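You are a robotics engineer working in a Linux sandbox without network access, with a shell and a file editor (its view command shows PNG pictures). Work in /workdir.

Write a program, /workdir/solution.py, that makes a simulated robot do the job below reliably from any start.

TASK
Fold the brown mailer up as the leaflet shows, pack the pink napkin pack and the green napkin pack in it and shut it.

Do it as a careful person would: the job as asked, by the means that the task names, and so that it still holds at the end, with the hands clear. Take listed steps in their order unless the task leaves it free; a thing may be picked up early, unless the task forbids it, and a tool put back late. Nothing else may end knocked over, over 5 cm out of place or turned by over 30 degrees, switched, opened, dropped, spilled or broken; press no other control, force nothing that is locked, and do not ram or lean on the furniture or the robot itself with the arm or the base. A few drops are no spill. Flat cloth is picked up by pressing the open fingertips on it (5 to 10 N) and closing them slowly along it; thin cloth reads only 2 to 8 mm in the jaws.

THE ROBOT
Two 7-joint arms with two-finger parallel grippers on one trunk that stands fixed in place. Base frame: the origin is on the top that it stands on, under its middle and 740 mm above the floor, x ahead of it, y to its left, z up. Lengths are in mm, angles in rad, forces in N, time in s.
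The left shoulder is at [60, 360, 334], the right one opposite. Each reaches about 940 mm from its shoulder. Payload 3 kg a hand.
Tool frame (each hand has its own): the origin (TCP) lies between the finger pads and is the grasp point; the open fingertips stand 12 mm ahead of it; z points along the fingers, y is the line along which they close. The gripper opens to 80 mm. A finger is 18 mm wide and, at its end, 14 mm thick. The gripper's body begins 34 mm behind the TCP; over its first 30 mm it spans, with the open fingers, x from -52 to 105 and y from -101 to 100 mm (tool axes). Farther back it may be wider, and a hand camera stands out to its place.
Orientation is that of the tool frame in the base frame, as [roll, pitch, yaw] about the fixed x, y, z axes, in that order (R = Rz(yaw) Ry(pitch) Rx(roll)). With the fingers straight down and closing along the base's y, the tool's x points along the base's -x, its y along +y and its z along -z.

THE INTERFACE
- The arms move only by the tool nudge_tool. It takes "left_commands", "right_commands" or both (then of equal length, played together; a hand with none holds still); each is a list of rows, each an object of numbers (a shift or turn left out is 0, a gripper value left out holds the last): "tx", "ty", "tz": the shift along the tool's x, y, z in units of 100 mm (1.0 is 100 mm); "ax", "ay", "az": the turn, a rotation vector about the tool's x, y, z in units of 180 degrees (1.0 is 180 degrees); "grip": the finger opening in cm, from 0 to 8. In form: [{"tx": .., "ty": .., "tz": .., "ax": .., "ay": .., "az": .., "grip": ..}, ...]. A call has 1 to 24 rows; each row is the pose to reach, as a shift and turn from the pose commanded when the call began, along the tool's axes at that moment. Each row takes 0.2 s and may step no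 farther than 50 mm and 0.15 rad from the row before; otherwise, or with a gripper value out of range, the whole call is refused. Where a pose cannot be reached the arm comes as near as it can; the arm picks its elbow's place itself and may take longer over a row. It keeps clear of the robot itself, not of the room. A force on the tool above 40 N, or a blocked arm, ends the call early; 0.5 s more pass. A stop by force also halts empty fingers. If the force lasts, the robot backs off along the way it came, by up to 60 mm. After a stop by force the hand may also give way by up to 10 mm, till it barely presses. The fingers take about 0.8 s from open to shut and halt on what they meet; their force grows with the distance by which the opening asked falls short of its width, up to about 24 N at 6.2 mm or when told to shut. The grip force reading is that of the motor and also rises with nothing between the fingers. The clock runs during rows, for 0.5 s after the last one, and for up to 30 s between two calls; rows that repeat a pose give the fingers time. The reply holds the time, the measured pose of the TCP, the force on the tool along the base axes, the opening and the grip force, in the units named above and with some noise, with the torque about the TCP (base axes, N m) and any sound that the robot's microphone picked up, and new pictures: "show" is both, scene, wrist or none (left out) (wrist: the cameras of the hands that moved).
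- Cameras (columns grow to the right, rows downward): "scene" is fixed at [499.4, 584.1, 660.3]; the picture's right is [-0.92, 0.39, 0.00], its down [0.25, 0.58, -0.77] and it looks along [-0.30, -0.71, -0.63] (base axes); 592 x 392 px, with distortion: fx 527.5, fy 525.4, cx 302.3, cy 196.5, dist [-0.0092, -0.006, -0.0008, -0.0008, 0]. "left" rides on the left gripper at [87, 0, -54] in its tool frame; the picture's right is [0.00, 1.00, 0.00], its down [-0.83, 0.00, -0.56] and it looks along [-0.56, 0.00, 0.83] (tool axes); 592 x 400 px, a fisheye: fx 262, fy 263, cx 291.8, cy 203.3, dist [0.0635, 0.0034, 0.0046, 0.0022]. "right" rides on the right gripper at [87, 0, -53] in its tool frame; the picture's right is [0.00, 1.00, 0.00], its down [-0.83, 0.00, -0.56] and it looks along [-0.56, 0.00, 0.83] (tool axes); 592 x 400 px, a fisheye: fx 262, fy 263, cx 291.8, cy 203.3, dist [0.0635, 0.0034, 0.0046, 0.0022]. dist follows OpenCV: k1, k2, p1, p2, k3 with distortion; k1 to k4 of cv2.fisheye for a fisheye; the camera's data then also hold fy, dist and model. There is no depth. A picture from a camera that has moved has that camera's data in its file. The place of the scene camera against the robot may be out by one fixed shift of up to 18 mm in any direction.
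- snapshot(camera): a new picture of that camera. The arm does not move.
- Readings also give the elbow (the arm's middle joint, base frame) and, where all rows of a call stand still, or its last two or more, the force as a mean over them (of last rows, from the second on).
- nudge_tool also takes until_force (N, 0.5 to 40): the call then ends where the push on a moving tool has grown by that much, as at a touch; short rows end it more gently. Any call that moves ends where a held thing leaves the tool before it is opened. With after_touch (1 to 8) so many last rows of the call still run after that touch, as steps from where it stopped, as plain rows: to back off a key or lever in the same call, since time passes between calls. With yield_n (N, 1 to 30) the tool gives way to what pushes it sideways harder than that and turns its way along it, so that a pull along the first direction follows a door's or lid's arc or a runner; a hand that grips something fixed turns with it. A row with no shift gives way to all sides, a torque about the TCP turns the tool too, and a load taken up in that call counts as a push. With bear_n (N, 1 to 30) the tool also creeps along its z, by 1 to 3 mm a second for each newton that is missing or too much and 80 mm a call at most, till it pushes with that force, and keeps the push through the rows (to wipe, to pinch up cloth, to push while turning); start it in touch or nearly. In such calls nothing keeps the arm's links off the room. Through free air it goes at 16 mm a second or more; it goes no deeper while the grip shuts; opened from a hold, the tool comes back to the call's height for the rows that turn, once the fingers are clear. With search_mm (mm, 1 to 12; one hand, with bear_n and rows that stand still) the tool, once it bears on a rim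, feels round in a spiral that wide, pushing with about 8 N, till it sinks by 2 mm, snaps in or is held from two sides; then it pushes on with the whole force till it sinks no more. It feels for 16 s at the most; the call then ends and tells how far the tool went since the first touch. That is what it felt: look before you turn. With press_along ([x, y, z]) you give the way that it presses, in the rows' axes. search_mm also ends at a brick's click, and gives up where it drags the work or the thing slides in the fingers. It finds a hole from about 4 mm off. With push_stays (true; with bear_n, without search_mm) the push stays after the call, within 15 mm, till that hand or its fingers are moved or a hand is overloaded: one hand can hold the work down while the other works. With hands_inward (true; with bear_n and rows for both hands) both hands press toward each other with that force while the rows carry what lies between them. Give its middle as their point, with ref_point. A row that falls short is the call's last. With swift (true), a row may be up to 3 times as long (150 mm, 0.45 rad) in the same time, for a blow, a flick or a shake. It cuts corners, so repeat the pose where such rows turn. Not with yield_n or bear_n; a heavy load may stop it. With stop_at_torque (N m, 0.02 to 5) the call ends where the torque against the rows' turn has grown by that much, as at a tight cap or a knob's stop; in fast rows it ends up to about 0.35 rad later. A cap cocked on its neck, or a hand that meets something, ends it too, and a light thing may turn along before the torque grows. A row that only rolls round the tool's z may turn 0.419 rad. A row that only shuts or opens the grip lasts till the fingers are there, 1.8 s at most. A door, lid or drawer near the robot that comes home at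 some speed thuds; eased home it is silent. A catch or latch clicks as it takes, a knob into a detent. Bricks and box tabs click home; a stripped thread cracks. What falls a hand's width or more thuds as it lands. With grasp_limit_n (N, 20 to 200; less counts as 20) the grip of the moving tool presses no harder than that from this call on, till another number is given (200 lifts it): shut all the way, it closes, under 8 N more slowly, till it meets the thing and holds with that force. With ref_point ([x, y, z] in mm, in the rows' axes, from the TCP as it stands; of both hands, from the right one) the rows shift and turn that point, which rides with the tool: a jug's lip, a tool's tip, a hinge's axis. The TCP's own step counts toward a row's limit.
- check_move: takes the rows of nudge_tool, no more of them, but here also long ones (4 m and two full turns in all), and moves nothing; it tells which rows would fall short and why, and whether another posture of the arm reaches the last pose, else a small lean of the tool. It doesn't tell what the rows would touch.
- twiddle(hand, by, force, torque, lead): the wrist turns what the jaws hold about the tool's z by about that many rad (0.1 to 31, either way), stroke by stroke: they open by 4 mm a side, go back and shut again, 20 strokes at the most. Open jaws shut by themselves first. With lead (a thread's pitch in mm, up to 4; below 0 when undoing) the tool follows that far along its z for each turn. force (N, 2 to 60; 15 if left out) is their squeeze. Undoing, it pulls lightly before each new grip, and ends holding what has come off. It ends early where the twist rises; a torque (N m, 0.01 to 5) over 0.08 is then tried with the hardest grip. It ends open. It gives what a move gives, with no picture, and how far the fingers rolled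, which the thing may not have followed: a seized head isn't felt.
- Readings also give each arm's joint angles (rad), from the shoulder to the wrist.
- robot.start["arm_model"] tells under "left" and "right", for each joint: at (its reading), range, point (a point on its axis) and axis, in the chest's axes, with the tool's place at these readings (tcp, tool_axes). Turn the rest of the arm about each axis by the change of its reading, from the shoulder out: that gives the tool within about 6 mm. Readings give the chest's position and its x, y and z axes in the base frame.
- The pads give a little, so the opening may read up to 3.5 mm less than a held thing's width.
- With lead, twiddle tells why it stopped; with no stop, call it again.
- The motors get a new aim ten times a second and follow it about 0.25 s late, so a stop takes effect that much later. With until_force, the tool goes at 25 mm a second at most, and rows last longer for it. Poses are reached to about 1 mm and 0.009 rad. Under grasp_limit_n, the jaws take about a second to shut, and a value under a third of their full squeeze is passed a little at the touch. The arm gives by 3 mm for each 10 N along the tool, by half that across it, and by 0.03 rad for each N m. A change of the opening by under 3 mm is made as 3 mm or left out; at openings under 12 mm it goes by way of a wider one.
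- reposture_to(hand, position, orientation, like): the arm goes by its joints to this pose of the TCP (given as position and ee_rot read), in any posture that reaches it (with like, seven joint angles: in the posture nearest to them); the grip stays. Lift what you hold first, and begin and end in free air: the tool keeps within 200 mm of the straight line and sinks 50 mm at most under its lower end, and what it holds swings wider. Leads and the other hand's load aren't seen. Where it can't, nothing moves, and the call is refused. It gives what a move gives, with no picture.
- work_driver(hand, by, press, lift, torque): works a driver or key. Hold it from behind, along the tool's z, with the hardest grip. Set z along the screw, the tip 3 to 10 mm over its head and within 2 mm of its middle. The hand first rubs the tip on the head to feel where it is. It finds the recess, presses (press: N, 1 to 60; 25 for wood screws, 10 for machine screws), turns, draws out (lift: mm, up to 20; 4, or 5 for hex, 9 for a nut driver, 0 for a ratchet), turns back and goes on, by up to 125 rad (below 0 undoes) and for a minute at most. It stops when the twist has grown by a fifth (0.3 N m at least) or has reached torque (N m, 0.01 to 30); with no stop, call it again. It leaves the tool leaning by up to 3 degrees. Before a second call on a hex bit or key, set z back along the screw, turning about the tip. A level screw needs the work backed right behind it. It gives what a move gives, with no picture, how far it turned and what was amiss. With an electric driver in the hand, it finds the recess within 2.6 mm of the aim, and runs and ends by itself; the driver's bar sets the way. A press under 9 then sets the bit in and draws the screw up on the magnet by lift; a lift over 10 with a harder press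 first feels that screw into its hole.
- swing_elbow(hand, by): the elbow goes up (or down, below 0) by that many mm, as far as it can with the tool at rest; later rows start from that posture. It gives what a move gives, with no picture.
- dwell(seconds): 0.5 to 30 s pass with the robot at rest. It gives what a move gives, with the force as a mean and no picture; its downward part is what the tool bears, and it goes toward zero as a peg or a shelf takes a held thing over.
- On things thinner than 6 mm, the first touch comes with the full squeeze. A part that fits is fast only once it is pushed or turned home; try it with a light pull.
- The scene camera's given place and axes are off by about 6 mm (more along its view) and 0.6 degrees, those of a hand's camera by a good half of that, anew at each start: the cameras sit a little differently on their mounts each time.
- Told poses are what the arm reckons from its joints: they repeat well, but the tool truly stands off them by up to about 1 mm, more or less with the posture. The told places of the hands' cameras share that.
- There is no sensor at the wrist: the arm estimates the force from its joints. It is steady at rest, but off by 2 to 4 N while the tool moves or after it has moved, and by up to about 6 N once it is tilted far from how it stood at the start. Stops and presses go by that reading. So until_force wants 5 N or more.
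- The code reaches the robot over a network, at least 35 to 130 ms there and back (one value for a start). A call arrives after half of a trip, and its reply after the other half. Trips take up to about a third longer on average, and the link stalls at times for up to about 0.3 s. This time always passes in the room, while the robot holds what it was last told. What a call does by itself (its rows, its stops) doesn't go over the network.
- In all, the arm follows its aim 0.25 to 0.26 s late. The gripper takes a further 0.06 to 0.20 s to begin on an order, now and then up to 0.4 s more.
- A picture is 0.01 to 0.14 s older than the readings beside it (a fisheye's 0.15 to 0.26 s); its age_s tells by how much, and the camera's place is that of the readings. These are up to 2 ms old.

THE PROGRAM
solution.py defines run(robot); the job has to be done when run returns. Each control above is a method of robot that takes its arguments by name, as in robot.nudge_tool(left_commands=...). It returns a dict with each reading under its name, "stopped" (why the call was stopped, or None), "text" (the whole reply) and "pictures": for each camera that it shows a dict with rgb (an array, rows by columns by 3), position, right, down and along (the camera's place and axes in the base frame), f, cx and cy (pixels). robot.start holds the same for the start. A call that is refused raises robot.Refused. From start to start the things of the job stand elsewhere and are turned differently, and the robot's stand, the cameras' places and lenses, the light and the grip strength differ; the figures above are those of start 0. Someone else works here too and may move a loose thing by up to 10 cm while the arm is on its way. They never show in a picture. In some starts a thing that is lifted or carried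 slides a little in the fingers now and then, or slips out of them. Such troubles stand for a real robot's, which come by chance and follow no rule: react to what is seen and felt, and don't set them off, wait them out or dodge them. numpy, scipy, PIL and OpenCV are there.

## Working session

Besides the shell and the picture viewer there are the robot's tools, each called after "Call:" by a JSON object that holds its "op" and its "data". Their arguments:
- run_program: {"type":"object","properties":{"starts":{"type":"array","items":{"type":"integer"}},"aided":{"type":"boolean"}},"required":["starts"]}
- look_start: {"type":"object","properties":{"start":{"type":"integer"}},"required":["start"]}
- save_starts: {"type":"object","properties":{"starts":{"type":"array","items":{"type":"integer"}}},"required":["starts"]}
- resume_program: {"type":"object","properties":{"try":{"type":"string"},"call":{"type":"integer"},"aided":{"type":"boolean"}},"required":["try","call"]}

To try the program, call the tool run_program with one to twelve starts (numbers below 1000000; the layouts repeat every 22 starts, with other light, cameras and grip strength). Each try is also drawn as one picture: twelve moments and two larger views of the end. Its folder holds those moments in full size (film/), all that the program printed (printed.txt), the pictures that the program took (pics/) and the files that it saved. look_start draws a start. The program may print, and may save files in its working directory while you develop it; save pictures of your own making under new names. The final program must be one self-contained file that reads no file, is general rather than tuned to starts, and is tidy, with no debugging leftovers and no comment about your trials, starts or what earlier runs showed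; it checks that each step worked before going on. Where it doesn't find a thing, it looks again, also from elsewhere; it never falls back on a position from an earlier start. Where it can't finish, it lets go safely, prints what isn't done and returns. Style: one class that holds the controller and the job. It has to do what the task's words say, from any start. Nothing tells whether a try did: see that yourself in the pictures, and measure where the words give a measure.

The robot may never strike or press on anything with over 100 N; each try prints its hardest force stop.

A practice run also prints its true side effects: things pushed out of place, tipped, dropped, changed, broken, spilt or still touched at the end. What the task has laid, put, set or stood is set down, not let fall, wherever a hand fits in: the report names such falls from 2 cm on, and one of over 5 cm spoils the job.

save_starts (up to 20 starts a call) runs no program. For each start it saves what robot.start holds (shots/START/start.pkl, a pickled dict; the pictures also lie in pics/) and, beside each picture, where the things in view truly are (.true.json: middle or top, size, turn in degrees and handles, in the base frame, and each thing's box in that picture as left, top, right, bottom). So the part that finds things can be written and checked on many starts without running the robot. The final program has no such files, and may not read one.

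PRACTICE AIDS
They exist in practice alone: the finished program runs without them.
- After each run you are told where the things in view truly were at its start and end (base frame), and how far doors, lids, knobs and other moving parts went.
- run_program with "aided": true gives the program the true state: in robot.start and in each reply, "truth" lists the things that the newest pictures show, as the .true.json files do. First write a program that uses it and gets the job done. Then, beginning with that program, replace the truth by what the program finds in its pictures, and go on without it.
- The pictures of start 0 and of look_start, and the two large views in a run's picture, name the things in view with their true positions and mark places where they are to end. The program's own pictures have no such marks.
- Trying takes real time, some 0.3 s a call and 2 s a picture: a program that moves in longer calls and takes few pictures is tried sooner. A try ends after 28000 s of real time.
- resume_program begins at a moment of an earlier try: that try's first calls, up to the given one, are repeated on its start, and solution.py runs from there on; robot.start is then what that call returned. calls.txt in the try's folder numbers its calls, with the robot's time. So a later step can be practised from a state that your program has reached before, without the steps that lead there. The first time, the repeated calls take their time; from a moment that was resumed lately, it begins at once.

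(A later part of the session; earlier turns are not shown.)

```bash
cd /workdir/dev; cat parts/4_see.py
```

```text
    # ---------------------------------------------------------------- seeing

    def shoot(self, hand):
        self.wait(0.5)
        return self.develop(hand, self.call("snapshot", camera=hand)["pictures"][hand])

    def develop(self, hand, picture):
        """A picture with its camera's pose and with the kind of each pixel, told by its colour."""
        frame = np.eye(4)
        frame[:3] = np.column_stack([picture[key] for key in ("right", "down", "along", "position")])
        rgb = picture["rgb"].astype(np.float32)
        shot = {**picture, "hand": hand, "frame": frame, "rgb": rgb}
        smooth = cv2.GaussianBlur(rgb, (0, 0), 0.8) + 2
        tint = np.log(smooth[..., [0, 2]] / smooth[..., [1]])
        if hand not in self.table_tints:
            near = self.sample(tint, self.project(shot, grid(range(0, 280, 10), range(-700, 701, 10), [0])))
            blueness = near[:, 1] - near[:, 0]
            self.table_tints[hand] = np.median(near[blueness > np.percentile(blueness, 90) - 0.1], 0)
        tint -= self.table_tints[hand]
        shot["kind"] = np.argmin([np.linalg.norm(tint - own, axis=-1) for own in TINTS], 0).astype(np.uint8) + 1
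        shot["kind"][smooth.max(-1) < 30] = UNSEEN
        return shot

    def project(self, shot, points, mount=None):
        """The pixels at which a hand's fisheye camera shows points (..., 3)."""
        frame = shot["frame"] @ (self.mounts[shot["hand"]] if mount is None else mount)
        local = (points - frame[:3, 3]) @ frame[:3, :3]
        off = np.hypot(local[..., 0], local[..., 1]) + 1e-9
        angle = np.arctan2(off, local[..., 2])
        scale = angle * np.polyval([*shot["dist"][3::-1], 1], angle ** 2) / off
        return local[..., :2] * scale[..., None] * (shot["f"], shot["fy"]) + (shot["cx"], shot["cy"])

    @staticmethod
    def sample(image, pixels):
        """An image's values at pixels (..., 2): blended if they are floats, and 0 outside of it."""
        order = int(image.dtype.kind == "f")
        layers = [map_coordinates(layer, np.moveaxis(pixels[..., ::-1], -1, 0), order=order)
                  for layer in np.moveaxis(np.atleast_3d(image), -1, 0)]
        return np.stack(layers, -1) if image.ndim == 3 else layers[0]

    @staticmethod
    def rings(outline, thickness):
        """Points round the lower and the upper face of a flat thing."""
        corners = np.array([*outline, outline[0]], float)
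        way = np.append(0, np.linalg.norm(np.diff(corners, axis=0), axis=1).cumsum())
        steps = np.sort(np.append(way[:-1], np.linspace(0, way[-1], 65 - len(way))[:-1] + 1))
        ring = [np.interp(steps, way, values) for values in corners.T]
        return np.array([np.column_stack([*ring, np.full(len(steps), z)]) for z in (0, thickness)])

    def mailer_rings(self, place, angles):
        frames = self.panel_frames(angles)
        return carry(lying(place) @ np.array([[frames[name]] for name in PANELS]), self.blank_rings)

    @staticmethod
    def silhouette(shot, rings):
        """The pixels that flat things (n, 2 faces, k, 2) cover."""
        mask = np.zeros(shot["kind"].shape, np.uint8)
        for faces in np.round(np.clip(rings, -2000, 2000) * 16).astype(np.int32):
            for face in (*faces, np.vstack([faces[0, :1], faces[1]])):
                cv2.fillPoly(mask, [face], 1, shift=4)
        return mask

    def edge_matches(self, shot, rings, kinds, reach):
        """Which points of the rings lie on the silhouette's edge, where it is seen, and its normals."""
        inner, outer = kinds
        along = np.roll(rings, -1, -2) - np.roll(rings, 1, -2)
        normals = unit(along[..., ::-1] * (1, -1) + 1e-9)
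        normals *= np.sign((normals * (rings - rings.mean(-2, keepdims=True))).sum((-1, -2), keepdims=True))
        points, normals = rings.reshape(-1, 2), normals.reshape(-1, 2)
        mask = self.silhouette(shot, rings)
        index = np.flatnonzero(self.sample(mask, points + 1.3 * normals) + self.sample(mask, points + 4 * normals) == 0)
        steps = np.arange(-reach - 2, reach + 2.1, 0.5)
        kind = self.sample(shot["kind"], points[index, None] + steps[:, None] * normals[index, None])
        edges = np.isin(kind[:, :-8], inner) & np.isin(kind[:, 8:], outer)
        nearest = np.where(edges, np.abs(steps[4:-4]), 99).argmin(1)
        edges &= np.abs(np.arange(edges.shape[1]) - nearest[:, None]) < 8
        seen = edges.sum(1) > 1
        index, edges = index[seen], edges[seen]
        points, normals = points[index], normals[index]
        points = points + normals * (edges @ steps[4:-4] / edges.sum(1))[:, None]
        colours = self.sample(shot["rgb"], points[:, None] + np.linspace(-2, 2, 9)[:, None] * normals[:, None])
        change = colours[:, :1] - colours[:, -1:]
        change -= change.mean(-1, keepdims=True)
        share = ((colours - colours[:, -1:]) * change).sum(-1) / ((change ** 2).sum(-1) + 1e-6)
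        return index, points + normals * (np.clip(share, 0, 1).sum(1, keepdims=True) / 2 - 2.25), normals

    def fit(self, shots, kinds, drawn, guess, spread, reaches=(12, 6, 3)):
        """The values, near guess, for which the silhouette drawn(values, shot) meets the edges seen."""
        def misfit(values):
            errors = [((drawn(values, shot).reshape(-1, 2)[index] - points) * normals).sum(-1) + FRINGE
                      for shot, (index, points, normals) in zip(shots, matches)]
            return np.concatenate([*errors, 2 * (values - guess) / spread])

        values = guess = np.array(guess, float)
        for reach in reaches:
            matches = [self.edge_matches(shot, drawn(values, shot), kinds, reach) for shot in shots]
            values = least_squares(misfit, values, loss="cauchy", f_scale=reach / 4, x_scale=spread, max_nfev=6).x
        self.debug = (matches, misfit(values), values)
        return values

    def mismatch(self, shot, rings, kinds):
        """The share of a silhouette in which the picture belies it."""
        mask = self.silhouette(shot, self.project(shot, rings))
        inner, outer = (np.isin(shot["kind"], kind) for kind in kinds)
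        blobs = cv2.connectedComponents(inner.astype(np.uint8))[1]
        inner &= np.isin(blobs, blobs[inner & (mask > 0)])
        disc = np.ones((5, 5), np.uint8)
        wrong = (outer & (cv2.erode(mask, disc) > 0)) | (inner & (cv2.dilate(mask, disc) == 0))
        return (wrong.sum() + 1) / (inner[mask > 0].sum() + 1)

    def search_mailer(self, shots, middle, angles):
        """The place near middle at which the mailer's silhouette covers the card seen best."""
        def best_of(places):
            at = carry(lying(places), points)
            return places[np.argmax(sum(self.sample(image, self.project(shot, at)).sum(1)
                                        for image, shot in zip(worth, shots)))]

        points = np.vstack(list(self.outlines(angles, 70).values()))
        worth = [cv2.blur(cv2.dilate((shot["kind"] == BROWN) - np.isin(shot["kind"], ROOM).astype(np.float32),
                                     np.ones((7, 7))), (9, 9)) for shot in shots]
        wide, narrow = range(-260, 261, 20), range(-15, 16, 5)
        places = [best_of(best_of(grid(wide, wide, [yaw]) + (*middle, 0)) + grid(narrow, narrow, (-4, 0, 4)))
                  for yaw in range(-180, 180, 12)]
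        return min(places, key=lambda place: sum(
            self.mismatch(shot, self.mailer_rings(place, angles), (BROWN, ROOM)) for shot in shots))

    def calibrate(self, shots):
        """Find the flat blank, and how the cameras sit on the hands."""
        def mount(values, hand):
            own = values[3:].reshape(2, 6)[HANDS.index(hand)]
            return pose(own[:3], own[3:])

        flat = self.mailer_rings((0, 0, 0), self.angles)
        values = self.fit(
            shots, (BROWN, ROOM), lambda values, shot: self.project(
                shot, carry(lying(values[:3]), flat), mount(values, shot["hand"])),
            [*self.place] + [0] * 12, [50, 50, 20] + [4, 4, 4, 0.4, 0.4, 0.4] * 2, (12, 6, 3, 3))
        self.place, self.mounts = values[:3], {hand: mount(values, hand) for hand in HANDS}

    def map_table(self, shots):
        """Find the table's edges, and what else stands on it."""
        def seen_as(*kinds):
            return np.isin(views, kinds).any(0)

        def opened(mask, size):
            return cv2.morphologyEx(mask.astype(np.uint8), cv2.MORPH_OPEN, np.ones((size // CELL | 1,) * 2, np.uint8))

        views = np.array([self.sample(shot["kind"], self.project(shot, MAP)) for shot in shots])
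        count, blobs, stats, _ = cv2.connectedComponentsWithStats(opened(seen_as(TABLE) & ~seen_as(FLOOR), 14))
        top = np.isin(blobs, [blob for blob in range(1, count) if stats[blob, cv2.CC_STAT_AREA] * CELL ** 2 > 12000])
        if not top.any():
            raise Setback("the table is not to be seen")
        corners = cv2.boxPoints(cv2.minAreaRect(MAP[top][:, :2].astype(np.float32))).astype(float)
        normals = unit(corners + np.roll(corners, 1, 0) - 2 * corners.mean(0))
        self.table = np.column_stack([normals, (normals * corners).sum(1)])
        flat = carry(np.linalg.inv(lying(self.place)), MAP)[..., :2]
        blank = np.zeros((600, 600), np.uint8)
        for *_, outline in PANELS.values():
            cv2.fillPoly(blank, [np.int32(outline) + 300], 1)
        known = seen_as(TABLE, PINK, GREEN) | (self.sample(blank, flat + 300) > 0)
        known |= (self.box_gap(MAP[:, :, None], 0, POST + ARM_FEET) < 15) | (self.on_table(MAP) < 0)
        unknown = opened(~known, 70)
        self.clutter = CELL * (cv2.distanceTransform(1 - unknown, cv2.DIST_L2, 5).clip(0, 999)
                               - cv2.distanceTransform(unknown, cv2.DIST_L2, 5))

    def match_mailer(self, shots):
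        """Fit the mailer's place and folds to pictures; gives how badly they match."""
        def badness(place, angles):
            return np.mean([self.mismatch(shot, self.mailer_rings(place, angles), (BROWN, ROOM)) for shot in shots])

        def refined(place, angles):
            names = [name for name in PANELS if abs(angles[name]) > 3 or name in moved]
            values = self.fit(shots, (BROWN, ROOM), lambda values, shot: self.project(shot, self.mailer_rings(
                values[:3], {**angles, **dict(zip(names, values[3:]))})),
                [*place] + [angles[name] for name in names], [30, 30, 10] + [8 if name in moved else 2 for name in names])
            place, angles = values[:3], {**angles, **dict(zip(names, values[3:]))}
            return badness(place, angles), place, angles

        def refolded(place, angles):
            for name in moved * 2:
                angles = min(({**angles, name: angle} for angle in (angles[name], *range(0, 100, 12))),
                             key=lambda trial: badness(place, trial) + abs(trial[name] - self.angles[name]) / 3e4)
            return refined(place, angles)

        moved = [name for name in PANELS if abs(self.angles[name] - self.seen_angles[name]) > 0.01]
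        found = [refined(self.place, self.angles)]
        if found[0][0] > GOOD_MATCH:
            found.append(refolded(*found[0][1:]))
        for angles in [self.angles] + [self.seen_angles] * bool(moved):
            if min(entry[0] for entry in found) > GOOD_MATCH:
                found.append(refined(self.search_mailer(shots, self.place[:2], angles), angles))
                found.append(refolded(*found[-1][1:]))
        return min(found, key=lambda entry: entry[0])

    def pack_rings(self, frame):
        return carry(frame, self.rings(grid((-1, 1), (-1, 1))[[0, 1, 3, 2]] * PACK[:2] / 2, PACK[2]))[None]

    def match_pack(self, shots, colour):
        """The place of a pack that lies flat in the pictures, or None."""
        kind = PINK + COLOURS.index(colour)
        cells = MAP[::2, ::2] + (0, 0, 12)
        found = []
        for shot in shots:
            mask = (self.sample(shot["kind"], self.project(shot, cells)) == kind) & (self.on_table(cells) > -30)
            mask = cv2.morphologyEx(mask.astype(np.uint8), cv2.MORPH_CLOSE, np.ones((5, 5), np.uint8))
            for contour in cv2.findContours(mask, cv2.RETR_EXTERNAL, cv2.CHAIN_APPROX_SIMPLE)[0]:
                middle, size, yaw = cv2.minAreaRect(cells[contour[:, 0, 1], contour[:, 0, 0], :2].astype(np.float32))
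                odd = np.abs(np.sort(size)[::-1] - PACK[:2]).sum()
                if odd < 45:
                    found.append((odd, [*middle, yaw + 90 * (size[0] < size[1])], shot))
        if not found:
            return None
        _, place, shot = min(found, key=lambda entry: entry[0])
        return self.fit([shot], ((kind, WHITE), (*ROOM, BROWN)), lambda values, shot: self.project(
            shot, self.pack_rings(lying(values))), place, (10, 10, 10), (8, 4, 3))

    def match_load(self, hand, held):
        """How the pack sits in the hand; held is how it was taken."""
        def slid(values):
            return pose((values[0], 0, values[1]), (0, values[2], 0)) @ held

        shot = self.shoot(hand)
        kinds = (PINK + COLOURS.index(self.carried), WHITE), (*ROOM, BROWN)
        tcp = self.measured(hand)
        guess = min(grid(range(-18, 19, 6), (0, 6), range(-12, 37, 8)), key=lambda values: np.abs(values).sum() / 2e3
                    + self.mismatch(shot, self.pack_rings(tcp @ slid(values)), (kinds[0][0], kinds[1])))
        return slid(self.fit([shot], kinds, lambda values, shot: self.project(
            shot, self.pack_rings(tcp @ slid(values))), guess, (5, 3, 5)))

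    # ---------------------------------------------------------------- looking

    def view(self, target, bearings, tilt, away, frame=EYE, hands=HANDS):
        """A picture of a point, from the first of these bearings that an arm reaches with ease."""
        ways = [self.view_stroke(target, bearing, tilt, away) for bearing in bearings]
        return self.shoot(self.alone(ways, frame, hands)[0])

    def tour(self, *stops):
        """Pictures of the whole table from both hands; each stop is written for the right hand."""
        return [self.view((x, y * sign), [bearing * sign + turn for turn in (0, -20, 20)], tilt, away, hands=[hand])
                for hand, sign in SIDES.items() for (x, y), bearing, tilt, away in stops]

    def survey(self):
        for hand in HANDS:
            self.rise(hand, max(0, TALLEST + 72 - self.aim[hand][2, 3]))
        self.rest(*HANDS)
        for _ in range(3):
            shots = self.tour(*OVERVIEWS, ((190, 0), -50, 30, 520), ((190, 0), 50, 30, 520))
            close = shots[1:4] + shots[5:]
            self.place = self.search_mailer(close[1::2], (150, 0), self.angles)
            self.calibrate(close)
            rings = self.mailer_rings(self.place, self.angles)
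            if max(self.mismatch(shot, rings, (BROWN, ROOM)) for shot in close) < FAIR_MATCH:
                break
        else:
            raise Setback("the flat mailer is not to be seen")
        self.map_table(shots)
        for colour in COLOURS:
            self.packs[colour] = self.match_pack(shots, colour)
            if self.packs[colour] is None:
                del self.packs[colour]
                self.find_pack(colour)

    def find_mailer(self):
        """Look where the mailer lies now, and how far its creases have folded."""
        frame, shots = lying(self.place), []
        target, tilt = ((0, 30), 30) if self.angles["back wall"] > 10 else ((0, 60), 20)
        for turn in (0, -50, 50):
            shots.append(self.view(target, np.add((-90, -70, -110, -50, -130, -20, -160), turn), tilt, 470, frame))
            if self.angles["tuck"] > 10:
                shots.append(self.view((0, 10), (-10, -170, 20, 160, -35, -145), 45, 480, frame))
            badness, place, angles = self.match_mailer(shots)
            if badness < (FAIR_MATCH if turn else GOOD_MATCH):
                self.place, self.angles, self.seen_angles = place, angles, dict(angles)
                return
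            shots = shots[-2:]
        raise Setback("the mailer does not look as it should")

    def find_pack(self, colour, near=None):
        """Look for a pack near a point first, then all over the table, and note where it lies."""
        looks = [lambda: self.tour(*OVERVIEWS), lambda: self.tour(((190, -300), 20, 25, 500), ((190, 0), 0, 25, 500))]
        if near is not None:
            looks.insert(0, lambda: [self.view(near, range(-180, 180, 45), 15, 400)])
        for look in looks:
            try:
                place = self.match_pack(look(), colour)
            except Setback:
                continue
            if place is not None:
                return self.note_pack(colour, place)
        raise Setback(f"the {colour} pack is not to be seen")

    def note_pack(self, colour, place):
        own = carry(np.linalg.inv(lying(self.place)), np.array([(*place[:2], 0)]))[0, :2]
        self.packs.pop(colour, None)
        if len(self.locked) == 2 and (np.abs(own) < (75, 45)).all():
            self.packed[colour] = own
        else:
            self.packs[colour] = place

    def glance(self, hand):
        """Make sure that the mailer still lies where it was seen."""
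        shot = self.shoot(hand)
        rings = self.mailer_rings((0, 0, 0), self.angles)
        place = self.fit([shot], (BROWN, ROOM), lambda values, shot: self.project(shot, carry(lying(values), rings)),
                         self.place, (8, 8, 3), (24, 12, 6))
        before, after = (self.mismatch(shot, carry(lying(at), rings), (BROWN, ROOM)) for at in (self.place, place))
        self.debug = (place, before, after)
        moved = before > 3 * FAIR_MATCH or (before > after + GOOD_MATCH and effort(place, self.place) > 8)
        if moved and not (self.doubted is not None and effort(self.doubted, self.place) < 5):
            self.doubted = self.place
            raise Setback("the mailer is not where it was")
```

```bash
cd /workdir/dev; cat parts/5_strokes.py
```

```text
    # ---------------------------------------------------------------- strokes

    @staticmethod
    def view_stroke(target, bearing, tilt, away):
        """Look at a point from so far away, from that bearing and so far off the vertical."""
        toward, (cos, sin) = cos_sin(bearing), cos_sin(tilt)
        aim = tipped((0, 0, 0), tilt - 26, toward)
        lens = np.array([*(target + away * sin * np.array(toward)), away * cos])
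        return [[(pose(lens - carry(aim, LENS[None])[0]) @ aim, 80)]]

    @staticmethod
    def drag_stroke(start, way, camera):
        """Draw the flat blank along by two fingertips that lean the way they go."""
        down = [(tipped((*start, 4), 20 * camera, camera * unit(way)), 60)]
        end = shifted(down, *way)
        return [shifted(down, z=90), shifted(down, z=8), down, end, shifted(end, z=90)]

    @staticmethod
    def wall_stroke(hinge, out, length, angles, camera):
        """Get a pad under a wall where it juts over the table's edge, and push the wall up."""
        def behind(angle):
            lean = np.interp(angle, (30, 90), (45, 26))
            cos, sin = cos_sin(angle)
            down_cos, down_sin = cos_sin(max(angle, 90 - lean))
            depth = np.interp(angle, (0, 60), (14, 12 + length / 20))
            corner = hinge + np.multiply(out, length * cos - depth * down_cos + 1.5 * sin)
            return jaws((*corner, 1.5 + length * sin - depth * down_sin - 1.5 * cos), lean, out, camera, 27), 54

        under, *push = [behind(angle) for angle in np.arange(angles[1], angles[0] - 1, -6)[::-1]]
        back = [behind(angle) for angle in np.linspace(angles[1], SET * angles[1] - 8, 6)[1:]]
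        aside = np.multiply(out, 40)
        return [shifted([under], *aside, 90), shifted([under], *aside) + [under], push, back + shifted(back, *aside, 55)]

    @staticmethod
    def overfold_stroke(camera):
        """Push the lid over and press the back wall on, against its ears, so that it rests upright."""
        def behind(angle, radius, lean=26):
            cos, sin = cos_sin(angle)
            return jaws((0, 59 + radius * cos + 1.5 * sin, 1.5 + radius * sin - 1.5 * cos), lean, (0, 1), camera, -14), 0

        arc = [behind(angle, 205) for angle in range(56, 137, 10)] + [behind(134, 48, 18)]
        press = [behind(angle, 48, 18) for angle in range(137, 159, 3)]
        return [shifted(arc[:1], z=60), arc[:1], arc + press, press[::-3] + arc[::-1] + shifted(arc[:1], z=60)]

    @staticmethod
    def press_stroke(x, y, camera):
        """Press the blank on the table with the open fingertips."""
        down = [(tipped((x, y, -4), 0, camera), 80)]
        return [shifted(down, z=100), shifted(down, z=15), shifted(down, z=8), down]

    @staticmethod
    def wall_hold(x, lean, camera=-1):
        """Take the front wall from above."""
        hold = [(tipped((x, -59, 27 + lean / 3), -camera * lean, (camera, 0)), 0)]
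        down = shifted(hold, y=-21, z=42, gap=72) + shifted(hold, y=-21, gap=72)
        return [shifted(hold, y=-40, z=75, gap=72), down, shifted(hold, y=-8, gap=34) + shifted(hold, gap=18) + hold, shifted(hold, z=-4)]

    @staticmethod
    def front_ear_stroke():
        def behind(angle):
            cos, sin = cos_sin(angle)
            off = 1.5 + 14 * abs(sin) + 8.75 * abs(cos)
            return tipped((94.8 + 36 * cos + off * sin, -59 + 36 * sin - off * cos, 32), 0, (0, -1)), 0

        start, back = [behind(-22)], [behind(angle) for angle in (130, 110, 90, 62)]
        return [shifted(start, z=55), start, [behind(angle) for angle in range(0, 151, 15)], back + shifted(back, z=55)]

    @staticmethod
    def swing_stroke(hinge, height, widest, lean, gap):
        """Fold a flap at the side of the lid or the back wall forward, turning the hand with it."""
        def behind(angle, radius=39):
            cos, sin = cos_sin(angle)
            turned_cos, turned_sin = cos_sin(np.clip(angle, 0, 90))
            out, back = np.array([turned_cos, -turned_sin, 0]), np.array([turned_sin, turned_cos, 0])
            touch = np.array([hinge + radius * cos + 1.5 * sin, 62 - radius * sin + 1.5 * cos, height])
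            corner = 8 * np.clip((angle - 90) / 15, 0, 1)
            return tipped(touch + (14 + gap / 2) * back + corner * out, np.interp(angle, (45, 90), (27, lean)), out[:2]), gap

        start, back = shifted([behind(-25)], y=13), [behind(angle) for angle in (125, 105, 85, 62)]
        return [shifted(start, x=25, z=45), start, [behind(angle) for angle in np.linspace(-25, widest, 13)],
                back + shifted(back, x=20, y=-20, z=50)]

    @staticmethod
    def roll_stroke(bent, y=-2):
        """Raise the side flap, fold it over the ears and pinch its tabs into their slots.

        A flap that is bent already is raised by one finger while the other one comes down on it.
        """
        def finger(x, z, lean, gap=0):
            """The outer corner of the leading finger."""
            return jaws((x, y, z), lean, (1, 0), 1, -14 - gap / 2), gap

        def flap(angle, lean):
            cos, sin = cos_sin(angle)
            radius = max(116 - angle / 5, 106)
            return finger(98.2 + radius * cos, 1.3 + radius * sin, lean)

        def over(angle, radius, lean, gap):
            cos, sin = cos_sin(angle)
            return finger(95 + radius * cos + 1.5 * sin, 63 + radius * sin - 1.5 * cos, lean, gap)

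        def pinch(gap, lean, z, ask=None):
            """The outer pad lies on the outer wall; below z = 18 the palm presses on the wall top."""
            point = (99.9 + 18 * max(0, -cos_sin(lean)[1]), y, z)
            return jaws(point, lean, (1, 0), 1, gap / 2), gap if ask is None else ask

        under = [flap(22, 30)]
        lift = [flap(angle, lean) for angle, lean in ((30, 30), (40, 30), (50, 28), (60, 24), (70, 18), (80, 12), (90, 6))]
        fold = [over(*step) for step in ((105, 42, 0, 0), (120, 42, 0, 0), (135, 42, 0, 0), (150, 48, 0, 20),
                                         (165, 48, 0, 45), (178, 48, 0, 70))]
        down = [(jaws((x, y, z), 0, (1, 0), 1), gap) for x, z, gap in ((92, 45, 70), (92, 32, 70), (94.7, 26, 50))]
        if bent:
            under, lift, fold, down = ([(jaws((x, y, z), lean, (1, 0), 1, gap / 2), gap) for x, z, lean, gap in leg] for leg in (
                [(185, 30, 38, 56)], [(140, 34, 38, 56), (112, 43, 38, 56)], [(100, 45, 38, 56), (100, 42, 20, 48)],
                [(100, 36, 0, 44), (100, 26, 0, 38)]))
        squeeze = [pinch(gap, lean, 24) for gap, lean in ((30, -8), (23, -8), (18, 0))]
        flatten = [pinch(18, 0, 11)] * 10 + [pinch(18, 0, 16.5)]
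        seat = [pinch(9.5, 0, 16.5, 7)] * 7 + [pinch(9.5, 0, 10, 7)] * 24
        lock = flatten + seat + [pinch(12, 0, 10)] * 6 + [pinch(16, 0, 10)] * 8
        loose = [pinch(16, 0, 22), (pinch(16, 0, 24)[0], 44)]
        return [shifted(under, x=25, z=60), shifted(under, x=25) + under, lift, fold, down, squeeze, lock, loose,
                shifted(loose, z=70)]

    @staticmethod
    def lid_point(lid, tuck=0, reach=0):
        """The middle of the card so far past the tuck's crease, as y and z."""
        (lid_cos, lid_sin), (cos, sin) = cos_sin(lid), cos_sin(lid + tuck)
        return np.array([59 - LID * lid_sin - reach * sin, 60.2 + LID * lid_cos + reach * cos])

    def kink_stroke(self, camera):
        """Take the tuck between the pads and bend it forward."""
        def held(lid, tuck, gap=0):
            return jaws((50, *self.lid_point(lid, tuck, 24)), lid + tuck, (0, -1), camera), gap

        lid = self.angles["lid"]
        start = [held(lid, -lid, 60)]
        kink = [held(-16 * share, 48 * share) for share in (0.25, 0.5, 0.75, 1)]
        back = [held(4, 26), held(1, 27, 50)]
        return [shifted(start, z=60), start, shifted(start, gap=20) + shifted(start, gap=0), kink,
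                back + shifted(back, y=-20, z=60)]

    def tuck_stroke(self, camera):
        """Fold the kinked tuck under the palm."""
        def palmed(lid, tuck, short=0):
            """The tuck's edge lies on the palm, well ahead of its middle."""
            ahead = np.interp(tuck, (30, 70), (14, 30))
            aim = jaws((0, *self.lid_point(lid, tuck, TUCK)), max(0, lid + tuck - 90), (0, -1), camera, ahead)
            return aim @ pose((0, 0, 46 - short)), 80

        lid, tuck = self.angles["lid"], self.angles["tuck"]
        start = [palmed(lid, tuck, 8)]
        fold = [palmed(np.interp(angle, (tuck, 55), (lid, 9)), angle) for angle in np.linspace(tuck, 116, 9)]
        back = [palmed(7, 88), palmed(4, 66)]
        return [shifted(start, z=60), start, fold, back + shifted(back, z=70)]

    def lid_stroke(self, camera):
        """Pinch tuck and lid together, carry them round till the tuck is in, and press the lid down."""
        def on_tuck(lid, tuck, reach, gap, lean=0):
            touch = self.lid_point(lid, tuck, reach) + 1.5 * np.array(cos_sin(lid + tuck))
            return jaws((0, *touch), lean, (0, -1), camera, gap / 2), gap

        def on_lid(lid, back, gap, lean=0):
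            touch = self.lid_point(lid) + back * np.array(cos_sin(lid - 90)) + 1.5 * np.array(cos_sin(lid))
            return jaws((0, *touch), lean, (0, -1), camera, -gap / 2), gap

        def pinched(lid, lean, tuck=128, reach=33):
            """The pose and the gap, and how far from the crease the rear fingertip lies on the lid."""
            (lid_cos, lid_sin), (cos, sin) = cos_sin(lid - lean), cos_sin(lid + tuck - lean)
            back = (-reach * cos - 1.5 * (sin - lid_sin)) / lid_cos
            aim, gap = on_lid(lid, back, reach * sin + back * lid_sin + 1.5 * (lid_cos - cos), lean)
            return (aim, gap - 2), back

        lid, tuck = self.angles["lid"], self.angles["tuck"]
        start = [on_tuck(lid, tuck, 30, 70)]
        mount = [on_tuck(2, 88, 33, 60), on_tuck(3, 105, 33, 44), on_tuck(5, 118, 33, 33), pinched(8, 0)[0]]
        ride = [pinched(lid, np.clip(lid - 30, 0, 34))[0] for lid in range(12, 73, 3)]
        back = pinched(72, 34)[1]
        loose = [on_lid(73, back, gap, lean) for gap, lean in zip(np.linspace(ride[-1][1] + 4, 70, 12), np.linspace(31, 0, 12))]
        shut = [on_lid(lid, back, 70) for lid in range(75, 93, 2)]
        return [shifted(start, z=50), start, mount, ride, loose, shut, shifted(shut, z=80)]

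    @staticmethod
    def pick_stroke(end, lean, offset, skew):
        """Take a pack by its long sides, so far off its middle; a skewed pack turns into line."""
        down = [(tipped((offset * end, 0, 4 + abs(lean) / 7), lean, np.multiply(end, cos_sin(skew))), 80)]
        return [shifted(down, z=90), shifted(down, z=24), down]

    @staticmethod
    def stow_stroke(x, rear=74.5, low=4, height=21):
        """Bring a pack that reaches so far behind and below the fingertips in along the back wall."""
        down = [(tipped((x, 57.5 - rear, height), 0, (0, -1)), 0)]
        over = shifted(down, z=67 + low - height)
        snug = shifted(down, y=8)
        loose = shifted(snug, y=-1, gap=60)
        return [shifted(over, y=-40, z=45), shifted(over, y=-20) + over, down, snug, loose,
                shifted(loose, z=50) + shifted(loose, y=-40, z=95)]
```

```bash
cd /workdir/dev; cat parts/6_job.py
```

```text
    # ---------------------------------------------------------------- placing the mailer

    def places(self, step, turns):
        """Places all over the table, and how far each is from where the mailer lies."""
        places = grid(range(-40, 700, step), range(-600, 601, step * 4 // 3), turns) + (0, 0, self.place[2])
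        places = np.vstack([self.place, places[self.on_table(places) > 10]])
        return places, effort(places, self.place)

    def haul_holds(self):
        return [(hand, self.wall_hold(x, 0, camera)) for hand in HANDS for x in (-42, 42) for camera in (-1, 1)]

    def handiness(self, places):
        """The clearance with which a hand can take hold of the front wall at these places."""
        frames = lying(places)[:, None]
        return np.max([self.solo_sweep(hand, frames @ [hold[0][0][0], hold[2][-1][0]], frames)[0]
                       for hand, hold in self.haul_holds()], (0, 2))

    def jinxed(self, places):
        """How often the present step has failed near these places."""
        return sum(effort(places, place) < 45 for place in self.failures)

    def stations(self, tasks, turns):
        """Clearances, places and tasks, best first: roomy for the arms, and near to where the mailer lies."""
        checks = ((1500, lambda task, places: self.room(places) + 10),
                  (300, lambda task, places: self.plan(lying(places), self.sketch(task))[0]),
                  (40, lambda task, places: self.plan(lying(places), task)[0]),
                  (10, lambda task, places: self.handiness(places) + 5))
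        places, way = self.places(15, turns)
        cost = (way + self.remoteness(places)) / 100 + 5 * (way > 0) + 14 * self.jinxed(places)
        gaps = np.minimum([self.jut(lying(places), task) for task in tasks], AMPLE)
        passed = np.zeros(gaps.shape, int)
        passed[:, 0] = 2
        haste = 1.0  # the longer the search, the more it favours what is nearly checked
        while gaps.max() > 0:
            haste += 0.06
            score = np.where(gaps > 0, gaps - cost + haste * passed, -999)
            which, index = np.unravel_index(score.argmax(), score.shape)
            if passed[which, index] == len(checks):
                yield gaps[which, index], places[index], tasks[which]
                gaps[which, effort(places, places[index]) < 35] = 0
                continue
            count, check = checks[passed[which, index]]
            chunk = np.flatnonzero((passed[which] == passed[which, index]) & (gaps[which] > 0))
            chunk = chunk[np.argsort(-score[which, chunk])[:count]]
            gaps[which, chunk] = np.minimum(gaps[which, chunk], check(tasks[which], places[chunk]))
            passed[which, chunk] += 1

    def haul_plan(self, start, goal):
        """The best way to slide the mailer from start to goal by its front wall, with one grip."""
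        share = np.linspace(0, 1, 17)[:, None]
        routes = []
        turn = wrap(goal[2] - start[2])
        for swing in {turn, turn - 360 * np.sign(turn) * (abs(turn) > 110)}:
            straight = start + share * np.append(goal[:2] - start[:2], swing)
            routes += [straight + np.sin(np.pi * share) ** 0.7 * (*bow, 0)
                       for bow in grid((0, -50, 50, 110, 170), (0, -90, 90, -180, 180))]
        routes = np.array(routes)
        room = self.room(routes)
        room = (room - np.minimum(room[:, [0, -1]].min(1, keepdims=True) - 15, 0)).min(1) + 5
        length = np.linalg.norm(np.diff(routes, axis=1), axis=-1).sum(1)
        keep = np.argsort(length / 60 - np.minimum(room, AMPLE))[:16]
        keep = keep[room[keep] > 0]
        frames, best = lying(routes[keep]), (-999,)
        for hand, hold in self.haul_holds() * bool(len(keep)):
            above, held = hold[0][0][0], hold[2][-1][0]
            paths = np.concatenate([frames[:, :1] @ above, frames @ held, frames[:, -1:] @ above], 1)
            least, first, _ = self.solo_sweep(hand, paths, frames[:, [0, *range(len(share)), -1]])
            gap = np.minimum(least, np.minimum(room[keep, None], AMPLE) + AMPLE / 2)
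            score = gap - length[keep, None] / 60 - np.abs(SWIVELS)
            route, swivel = np.unravel_index(score.argmax(), score.shape)
            if gap[route, swivel] > 0 and score[route, swivel] > best[0]:
                best = (score[route, swivel], hand, hold, first[route, swivel], routes[keep[route]])
        return best[1:]

    def hauls(self, goal):
        """One haul that brings the mailer to goal, or two; none if there is no such way."""
        direct = self.haul_plan(self.place, goal)
        if direct:
            return [direct]
        places, way = self.places(45, range(-180, 180, 45))
        places = places[np.argsort(np.maximum(way, effort(places, goal)) + self.remoteness(places) / 2)[:300]]
        places = places[self.room(places) > AMPLE / 2][:60]
        for midway in places[self.handiness(places) > AMPLE][:20:2] if len(places) else ():
            first = self.haul_plan(self.place, midway)
            second = first and self.haul_plan(midway, goal)
            if second:
                return [first, second]
        return []

    def check_wall(self, hand):
        self.grip(hand, 0)
        if not 0.6 < self.opening(hand) < 12:
            raise Setback("the card is not between the fingers")

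    def take_hold(self, hand, hold, joints):
        above, down, close = hold[:3]
        self.travel(hand, joints)
        self.glance(hand)
        self.move(hand, above + down, step=25)
        self.holds[hand] = hold
        self.move(hand, close, step=2)
        if close[-1][1] == 0:
            self.check_wall(hand)

    def leave_hold(self, hand):
        above, down, close = self.holds.pop(hand)[:3]
        self.move(hand, shifted(close, z=1, gap=close[0][1]) + close[:1] + down[1:], step=3)
        self.move(hand, down[:1] + above, step=20)

    def haul(self, goal):
        """Slide the mailer to goal by its front wall, if there is a way."""
        hauls = self.hauls(goal)
        for hand, hold, joints, route in hauls:
            self.rest(OTHER[hand])
            self.take_hold(hand, hold, joints)
            held = hold[2][-1][0]
            try:
                self.move(hand, [(frame @ held, 0) for frame in lying(route)], step=16, turn=4.5, frame=EYE)
            finally:
                frame = self.aim[hand] @ np.linalg.inv(held)
                self.place = np.append(frame[:2, 3], np.degrees(np.arctan2(frame[1, 0], frame[0, 0])))
            self.leave_hold(hand)
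        return bool(hauls)

    def drag(self, shift):
        """Slide the flat blank by about this shift; the fingertips slip for up to half of their way.

        They judder, and may be stopped, where an arm stretches out on its way, so the other arm is preferred.
        """
        frame, length = lying(self.place), np.linalg.norm(shift)
        way = frame[:2, :2].T @ unit(shift) * min(1.5 * length + 5, 140)
        starts = grid((0, -40, 40), (0, 50, 110), [0]) - (*0.3 * way, 0)
        starts = starts[self.on_table(carry(frame, starts + (*way, 0))) > 25]
        hands = [hand for hand in HANDS if unit(self.place[:2] - SHOULDER[:2] * (1, SIDES[hand])) @ unit(shift) < 0.6]
        hand, (above, near, down, end, _) = self.alone(
            [self.drag_stroke(start[:2], way, camera) for start in starts for camera in (-1, 1)], hands=hands or HANDS)
        self.glance(hand)
        self.move(hand, above + near, step=25)
        self.move(hand, down, step=1.5)
        eased = (self.measured(hand) - self.aim[hand])[2, 3] - 1.5
        self.place = self.place + (*(0.6 * frame[:2, :2] @ way), 0)
        with suppress(Setback):
            self.move(hand, shifted(down, z=eased) + shifted(end, z=eased), step=8)
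        self.rise(hand, 90)
        return True

    def choices(self, place, task):
        """The choices for a task at a place, or None if the working arm would not get past the holding one."""
        (hold, joints), *works = choices = self.plan(lying(place)[None], task)[1]
        if hold:
            joints = self.follow(OTHER[task.hand], joints, lying(place) @ hold[-1][-1][0], 8)[0]
            if self.route(task.hand, self.home_posture(), works[0][1], joints, place, DEMANDS[:2]) is None:
                return None
        return choices

    def prepare(self, tasks):
        """Bring the mailer to where one of the tasks can be done; gives that task and the choices for it."""
        flat, wanted = self.angles["front wall"] < 68, AMPLE / 2
        for moves in range(12 if flat else 4):
            gap, task = max(((self.plan(lying(self.place)[None], task)[0][0], task) for task in tasks),
                            key=lambda plan: plan[0])
            here = [(gap, self.place, task)] * bool(gap > wanted and (moves or not self.jinxed(self.place)))
            stations = itertools.chain(here, self.stations(tasks, [0] if flat else range(-180, 180, 15)))
            for gap, place, task in itertools.islice(stations, 8):
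                wanted, choices = min(AMPLE / 2, gap / 3), self.choices(place, task)
                if choices and np.array_equal(place, self.place):
                    self.station = place
                    return task, choices
                if choices and (self.drag((place - self.place)[:2]) if flat else self.haul(place)):
                    break
            else:
                break
            self.find_mailer()
        raise Setback("there is no place where the arms can do the next step")

    @contextmanager
    def steadied(self, tasks):
        """While one hand holds the mailer, gives the other hand, its side, and its strokes with their postures."""
        task, ((hold, joints), *works) = self.prepare(tasks)
        holder = OTHER[task.hand]
        self.rest(task.hand)
        self.take_hold(holder, hold, joints)
        self.move(holder, hold[3], step=2)
        yield task.hand, task.side, works
        self.rest(task.hand)
        self.leave_hold(holder)

    # ---------------------------------------------------------------- folding

    def alone(self, ways, frame=None, hands=HANDS, **angles):
        """Take the hand that suits a stroke best to its start; gives the hand and the way."""
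        mailer = EYE if self.place is None else lying(self.place)
        change = EYE if frame is None else np.linalg.inv(mailer) @ frame
        ways = [[[(change @ aim, gap) for aim, gap in leg] for leg in way] for way in ways]
        now, self.angles = self.angles, {**self.angles, **angles}
        plans = [(*self.plan(mailer[None], Task(hand, [ways])), hand) for hand in hands]
        self.angles = now
        gap, choices, hand = max(plans, key=lambda plan: plan[0][0] - 5 * self.resting(plan[2]))
        if gap[0] < 0:
            raise Setback("no arm reaches the place")
        self.rest(OTHER[hand])
        self.travel(hand, choices[1][1])
        return hand, choices[1][0]

    def unfolded(self, name, least):
        """The sides on which a panel is not yet folded so far."""
        return [side for side in SIDES if self.angles[f"{side} {name}"] < least]

    def fold(self, hand, work, angles, step):
        """Push a panel past its place and hold it there, so that it springs back to these angles."""
        (above, start, push, away), joints = work
        self.travel(hand, joints)
        self.move(hand, above + start, step=15)
        self.angles.update(angles)
        self.move(hand, push, step=step, turn=6)
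        self.wait(4)
        self.move(hand, away, step=18)

    def raise_front(self):
        strokes = [[self.wall_stroke((68, -59), (0, -1), 58.5, (-13, 143), -1)]]
        holds = [self.press_stroke(-95, 20, (0, camera)) for camera in (1, -1)]
        with self.steadied(self.tasks(SIDES, strokes, holds, [(68, -117, -JUT), (-95, 20, 30)])) as (hand, _, works):
            self.fold(hand, *works, {"front wall": 82}, 10)

    def raise_back(self):
        strokes = [[self.wall_stroke((-45, 59), (0, 1), 225, (-10, 140), camera) for camera in (1, -1)],
                   [self.overfold_stroke(camera) for camera in (1, -1)]]
        holds = [self.press_stroke(-195, 0, (-1, 0))]
        points = [(-45, 275, -JUT), (-195, -47, 3), (-195, 47, 3), (0, 59, 5)]
        with self.steadied(self.tasks(SIDES, strokes, holds, points)) as (hand, _, works):
            for work in works:
                self.fold(hand, work, {"back wall": 84, "lid": 5, "left back ear": -20, "right back ear": -20}, 10)

    def fold_ear(self):
        name, ways, holds = "front ear", [self.front_ear_stroke()], [self.wall_hold(-70, 22)]
        if not self.unfolded(name, EAR_SET):
            name, ways = "back ear", [self.swing_stroke(94.8, 28, 150, 27, gap) for gap in (80, 30)]
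            holds += [self.wall_hold(-70, 0), self.wall_hold(-70, 35, 1)]
        with self.steadied(self.tasks(self.unfolded(name, EAR_SET), [ways], holds, BACKED)) as (hand, side, works):
            self.fold(hand, *works, {f"{side} {name}": 88}, 8)

    def fold_side(self):
        """Lift a side flap off the table or, if one is lifted, roll it."""
        holds = [self.wall_hold(-70, *hold) for hold in ((22, -1), (11, -1), (0, 1), (22, 1))]
        points = BACKED + [(98, -8, 5)]
        sides = [side for side in SIDES if side not in self.locked]
        bent = [side for side in sides if side in self.bent]
        lifted = bent or [side for side in sides if side not in self.unfolded("outer wall", 28)]
        if lifted:
            with self.steadied(self.tasks(lifted, [[self.roll_stroke(bool(bent))]], holds, points)) as (hand, side, works):
                return self.roll(hand, side, *works[0])
        strokes = [[self.wall_stroke((98.2, -8), (1, 0), 121, (-8, 70), 1)]]
        with self.steadied(self.tasks(sides, strokes, holds, points + [(210, -8, -JUT)])) as (hand, side, works):
            self.fold(hand, *works, {f"{side} outer wall": 40}, 10)

    def roll(self, hand, side, stroke, joints):
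        above, under, lift, fold, down, squeeze, lock, loose, away = stroke
        self.travel(hand, joints)
        self.move(hand, above + under, step=12)
        self.angles.update({f"{side} {name}": 90 for name in SIDE_PANELS if name != "wing"})
        self.angles.update({"front wall": 89, "back wall": 89})
        self.move(hand, lift, step=9)
        self.bent.add(side)
        self.move(hand, fold, step=5)
        self.move(hand, down, step=4)
        self.clicks = 0
        self.move(hand, squeeze, step=1.2, turn=2)
        for _ in range(4):
            with suppress(Setback):
                self.move(hand, lock, step=1.6)
            if self.clicks >= 2:
                break
        if self.clicks:
            self.locked.add(side)
        self.move(hand, loose, step=5)
        self.move(hand, away, step=20)

    def fold_wing(self):
        ways = [self.swing_stroke(86, 112, 156, 10, gap) for gap in (80, 60)]
        holds = [self.wall_hold(*hold) for hold in LID_HOLDS]
        with self.steadied(self.tasks(self.unfolded("wing", WING_SET), [ways], holds, INLAND)) as (hand, side, works):
            self.fold(hand, *works, {f"{side} wing": 92}, 8)

    def kink_tuck(self):
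        ways = [self.kink_stroke(camera) for camera in (1, -1)]
        holds = [self.wall_hold(*hold) for hold in LID_HOLDS]
        with self.steadied(self.tasks(SIDES, [ways], holds, INLAND)) as (hand, _, [(stroke, joints)]):
            above, down, hold, kink, away = stroke
            self.travel(hand, joints)
            self.move(hand, above + down, step=15)
            self.move(hand, hold, step=2)
            self.check_wall(hand)
            self.angles.update(tuck=22, lid=1.5)
            self.move(hand, kink, step=5, turn=3)
            self.wait(4)
            self.move(hand, away, step=5, turn=4)

    def fold_tuck(self):
        ways = [self.tuck_stroke(camera) for camera in (1, -1)]
        hand, (above, start, fold, away) = self.alone(ways, tuck=100)
        self.glance(hand)
        self.move(hand, above + start, step=10)
        self.angles.update(tuck=62, lid=2)
        self.move(hand, fold[:4], step=3, turn=4)
        self.move(hand, fold[4:], step=4, turn=4)
        self.wait(4)
        self.move(hand, away, step=10, turn=6)

    def shut_lid(self):
        """Carry the lid round, unless it is nearly shut already, and press it home."""
        ways = [self.lid_stroke(camera) for camera in (1, -1)]
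        if self.angles["lid"] > 65:
            ways = [[way[-1], way[-2][:1], [], [], [], *way[-2:]] for way in ways]
        hand, (above, start, mount, ride, loose, shut, away) = self.alone(ways, lid=90, tuck=90)
        self.glance(hand)
        self.move(hand, above + start, step=8)
        self.angles.update(lid=90, tuck=89)
        self.move(hand, mount, step=4)
        self.move(hand, ride, step=4, turn=2)
        self.move(hand, loose + shut, step=3)
        self.wait(4)
        self.shut = (self.measured(hand) - self.aim[hand])[2, 3] < 4
        self.move(hand, away, step=10)

    # ---------------------------------------------------------------- packing

    def pick(self, hand, colour, stroke, joints):
        """Take up a pack; gives its pose in the tool's frame."""
        above, near, down = stroke
        self.rest(OTHER[hand])
        self.travel(hand, joints)
        self.move(hand, above, frame=lying(self.packs[colour]))
        planned, place = self.packs[colour], self.match_pack([self.shoot(hand)], colour)
        if place is None:
            raise Setback(f"the {colour} pack is not where it was")
        place[2] = planned[2] + wrap(2 * (place[2] - planned[2])) / 2
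        self.packs[colour], frame = place, lying(place)
        if (np.abs(place - planned) > (15, 15, 12)).any():
            raise Setback(f"the {colour} pack has been moved")
        self.move(hand, above + near, step=20, frame=frame)
        self.move(hand, down, step=5, frame=frame, until_force=15)
        self.grip(hand, 0)
        self.carried, self.grasp = colour, (hand, stroke)
        self.check_load(hand)
        self.move(hand, shifted(down, z=90, gap=0), step=15, frame=frame, laden=True)
        self.check_load(hand)
        return np.linalg.inv(down[0][0])

    def check_load(self, hand):
        if abs(self.opening(hand) - PACK[1]) > 9:
            raise Setback(f"the {self.carried} pack is not in the hand")

    def remoteness(self, places):
        """How far places lie from the stretch of the table where the mailer is folded."""
        return np.linalg.norm(places[..., :2] - (self.table[self.table[:, 0].argmax(), 2] - 100, 0), axis=-1)

    def parking(self, hand, colour, stroke):
        """The worth of the best free spot for a pack, the spot, and the first posture there."""
        spots = grid(range(120, 640, 20), range(-760, 761, 20), [0])
        mailer = carry(lying(self.place), np.vstack(list(self.outlines(self.angles).values()))) * (1, 1, 0)
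        reach = np.linalg.norm(spots - self.as_right(hand, pose(SHOULDER))[:3, 3], axis=1)
        spots = spots[np.min([
            reach - 300, 760 - reach, self.on_table(spots) - 48, self.clutter_gap(spots[:, None], 75),
            self.box_gap(spots[:, None], 85, self.pack_boxes(colour) + ARM_FEET + POST),
            np.linalg.norm(spots[:, None] - mailer, axis=-1).min(1) - 110], 0) > 0]
        worth = np.minimum(self.remoteness(spots), 540) - np.linalg.norm(spots[:, :2] - self.packs[colour][:2], axis=1) / 20
        for index in np.argsort(-worth)[::2]:
            places = spots[index] + grid([0], [0], range(0, 360, 30))
            least, first, _ = self.solo_sweep(hand, lying(places)[:, None] @ self.landmarks(stroke),
                                              np.tile(lying(self.place), (len(places), 1, 1, 1)))
            inside = self.on_table(carry(lying(places), self.pack_rings(EYE)[0, 0])).min(1, keepdims=True)
            least = np.minimum(least, inside + 10)
            score = np.minimum(least, 1.5 * AMPLE) - 2 * np.abs(SWIVELS) - 2 * np.abs(first[..., 6] + 0.8)
            best = np.unravel_index(score.argmax(), score.shape)
            if least[best] > AMPLE:
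                return worth[index], places[best[0]], first[best]
        return -999, None, None

    def park_plan(self, colour, least=-99):
        """The best way to take a pack to a spot that is worth so much at least, or None."""
        plans = [(-999, None)]
        for hand in HANDS:
            ease, stroke, joints = self.grasp_plan(hand, colour, GRASPS)
            if stroke:
                worth, *spot = self.parking(hand, colour, stroke)
                plans += [(worth + 3 * ease, (hand, stroke, joints, spot))] * bool(worth > least)
        return max(plans, key=lambda plan: plan[0])[1]

    def aside(self, colour):
        """Whether a pack lies as far out of the mailer's way as it needs to, or as it can."""
        remoteness = self.remoteness(self.packs[colour])
        return remoteness > 440 or not self.park_plan(colour, remoteness + 40)

    def set_down(self, hand, stroke, spot, joints):
        above, near, down = stroke
        self.travel(hand, joints)
        self.check_load(hand)
        self.move(hand, shifted(above, gap=0) + shifted(near, gap=0), step=15, frame=lying(spot), laden=True)
        self.move(hand, shifted(down, z=1, gap=0), step=5, frame=lying(spot))
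        self.packs[self.carried], self.carried = spot, None
        self.move(hand, shifted(down, z=1.5) * 5, frame=lying(spot))
        self.move(hand, above, step=20, frame=lying(spot))

    def park(self, colour):
        """Lay a pack out of the mailer's way, where it is easy to take up again."""
        plan = self.park_plan(colour)
        if not plan:
            raise Setback(f"no arm can take up the {colour} pack")
        hand, stroke, joints, spot = plan
        self.pick(hand, colour, stroke, joints)
        self.set_down(hand, stroke, *spot)
        place = self.match_pack([self.shoot(hand)], colour)
        if place is None:
            raise Setback(f"the {colour} pack does not lie where it was laid")
        self.packs[colour] = place

    def stow(self, colour):
        """Lay a pack in the mailer, beside the other one."""
        grasps = {hand: self.grasp_plan(hand, colour, GRASPS[:1]) for hand in HANDS}
        easiest = max(grasp[0] for grasp in grasps.values())
        if easiest == -999:
            return self.park(colour)
        other = next(iter(self.packed.values()), (-30, 0))
        x, height = -30 * np.sign(other[0]), 21 + 3 * (abs(other[0]) < 23)
        (hand, *_), (_, (_, joints)) = self.prepare([Task(hand, [[self.stow_stroke(x)]], (), INLAND)
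                                                     for hand in HANDS if grasps[hand][0] > easiest - 12])
        held = self.pick(hand, colour, *grasps[hand][1:])
        self.travel(hand, joints)
        self.check_load(hand)
        corners = self.pack_rings(self.match_load(hand, held))
        above, over, down, snug, loose, away = self.stow_stroke(x, -corners[..., 0].min(), corners[..., 2].max() - 12, height)
        self.glance(hand)
        self.move(hand, above + over, step=8, laden=True)
        self.move(hand, down, step=5, until_force=15)
        self.move(hand, snug, step=2)
        self.packs[colour], self.carried = self.place.copy(), None
        self.move(hand, loose * 4)
        self.move(hand, away, step=15)
        self.find_pack(colour, self.place[:2])

    # ---------------------------------------------------------------- the job

    def free(self, hand):
        """Have a hand give up what it holds and draw back."""
        if hand in self.holds:
            self.leave_hold(hand)
        elif self.carried and hand == self.grasp[0] and abs(self.opening(hand) - PACK[1]) < 9:
            stroke = self.grasp[1]
            self.rise(hand, max(0, 120 - self.aim[hand][2, 3]))
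            self.set_down(hand, stroke, *self.parking(hand, self.carried, stroke)[1:])
        elif self.aim[hand][2, 3] < 200:
            back = [(self.aim[hand] @ pose((0, 0, -1)), min(80, self.opening(hand) + 24))]
            self.move(hand, back * 4 + [(back[0][0] @ pose((0, 0, -45)), None)], step=10, frame=EYE)
            self.rise(hand, np.clip(140 - self.aim[hand][2, 3], 0, 70))

    def let_go(self):
        """Free both hands, the one that holds the mailer last, and take them to rest."""
        hands = sorted(HANDS, key=lambda hand: hand in self.holds)
        for hand in hands:
            with suppress(Setback):
                self.free(hand)
            if self.grasp and hand == self.grasp[0]:
                self.carried = None
            with suppress(Setback):
                self.rest(hand)
        for demands, hand in itertools.product((DEMANDS[:3], DEMANDS), hands):
            with suppress(Setback):
                self.rest(hand, demands=demands)

    def until(self, done, what, action, colour=None, attempts=4):
        """Repeat an action until the pictures show that it has worked."""
        self.failures = []
        for _ in range(attempts):
            if done():
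                return
            self.station = None
            try:
                action(colour) if colour else action()
            except Setback as setback:
                print(f"Setback ({what}): {setback}.")
                self.failures += [] if self.station is None else [self.station]
                near = min((self.aim[hand][:3, 3] for hand in HANDS), key=lambda point: point[2] + 999 * (point[2] > 335))[:2]
                self.let_go()
                if colour:
                    self.find_pack(colour, near)
            else:
                if colour and not self.locked:
                    continue
            self.find_mailer()
        if not done():
            raise Setback(f"{what} did not work")

    def run(self):
        def folded(name, least):
            return lambda: min(angle for panel, angle in self.angles.items() if panel.endswith(name)) > least

        self.survey()
        for colour in sorted(self.packs, key=lambda colour: -self.remoteness(self.packs[colour])):
            self.until(lambda: self.aside(colour), f"laying the {colour} pack aside", self.park, colour)
        self.until(folded("front wall", 68), "raising the front wall", self.raise_front)
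        self.until(folded("back wall", 62), "raising the back wall", self.raise_back)
        self.until(folded("ear", EAR_SET), "folding the ears", self.fold_ear, attempts=9)
        self.until(lambda: len(self.locked) == 2, "rolling the side walls", self.fold_side, attempts=9)
        for colour in COLOURS:
            self.until(lambda: colour in self.packed, f"packing the {colour} pack", self.stow, colour, 6)
        self.until(folded("wing", WING_SET), "folding the lid's wings", self.fold_wing, attempts=5)
        self.until(folded("tuck", 14), "creasing the tuck", self.kink_tuck)
        self.until(folded("tuck", 50), "folding the tuck", self.fold_tuck)
        self.until(lambda: self.shut and folded("lid", 85)(), "shutting the lid", self.shut_lid)
        self.rest(*HANDS)
```

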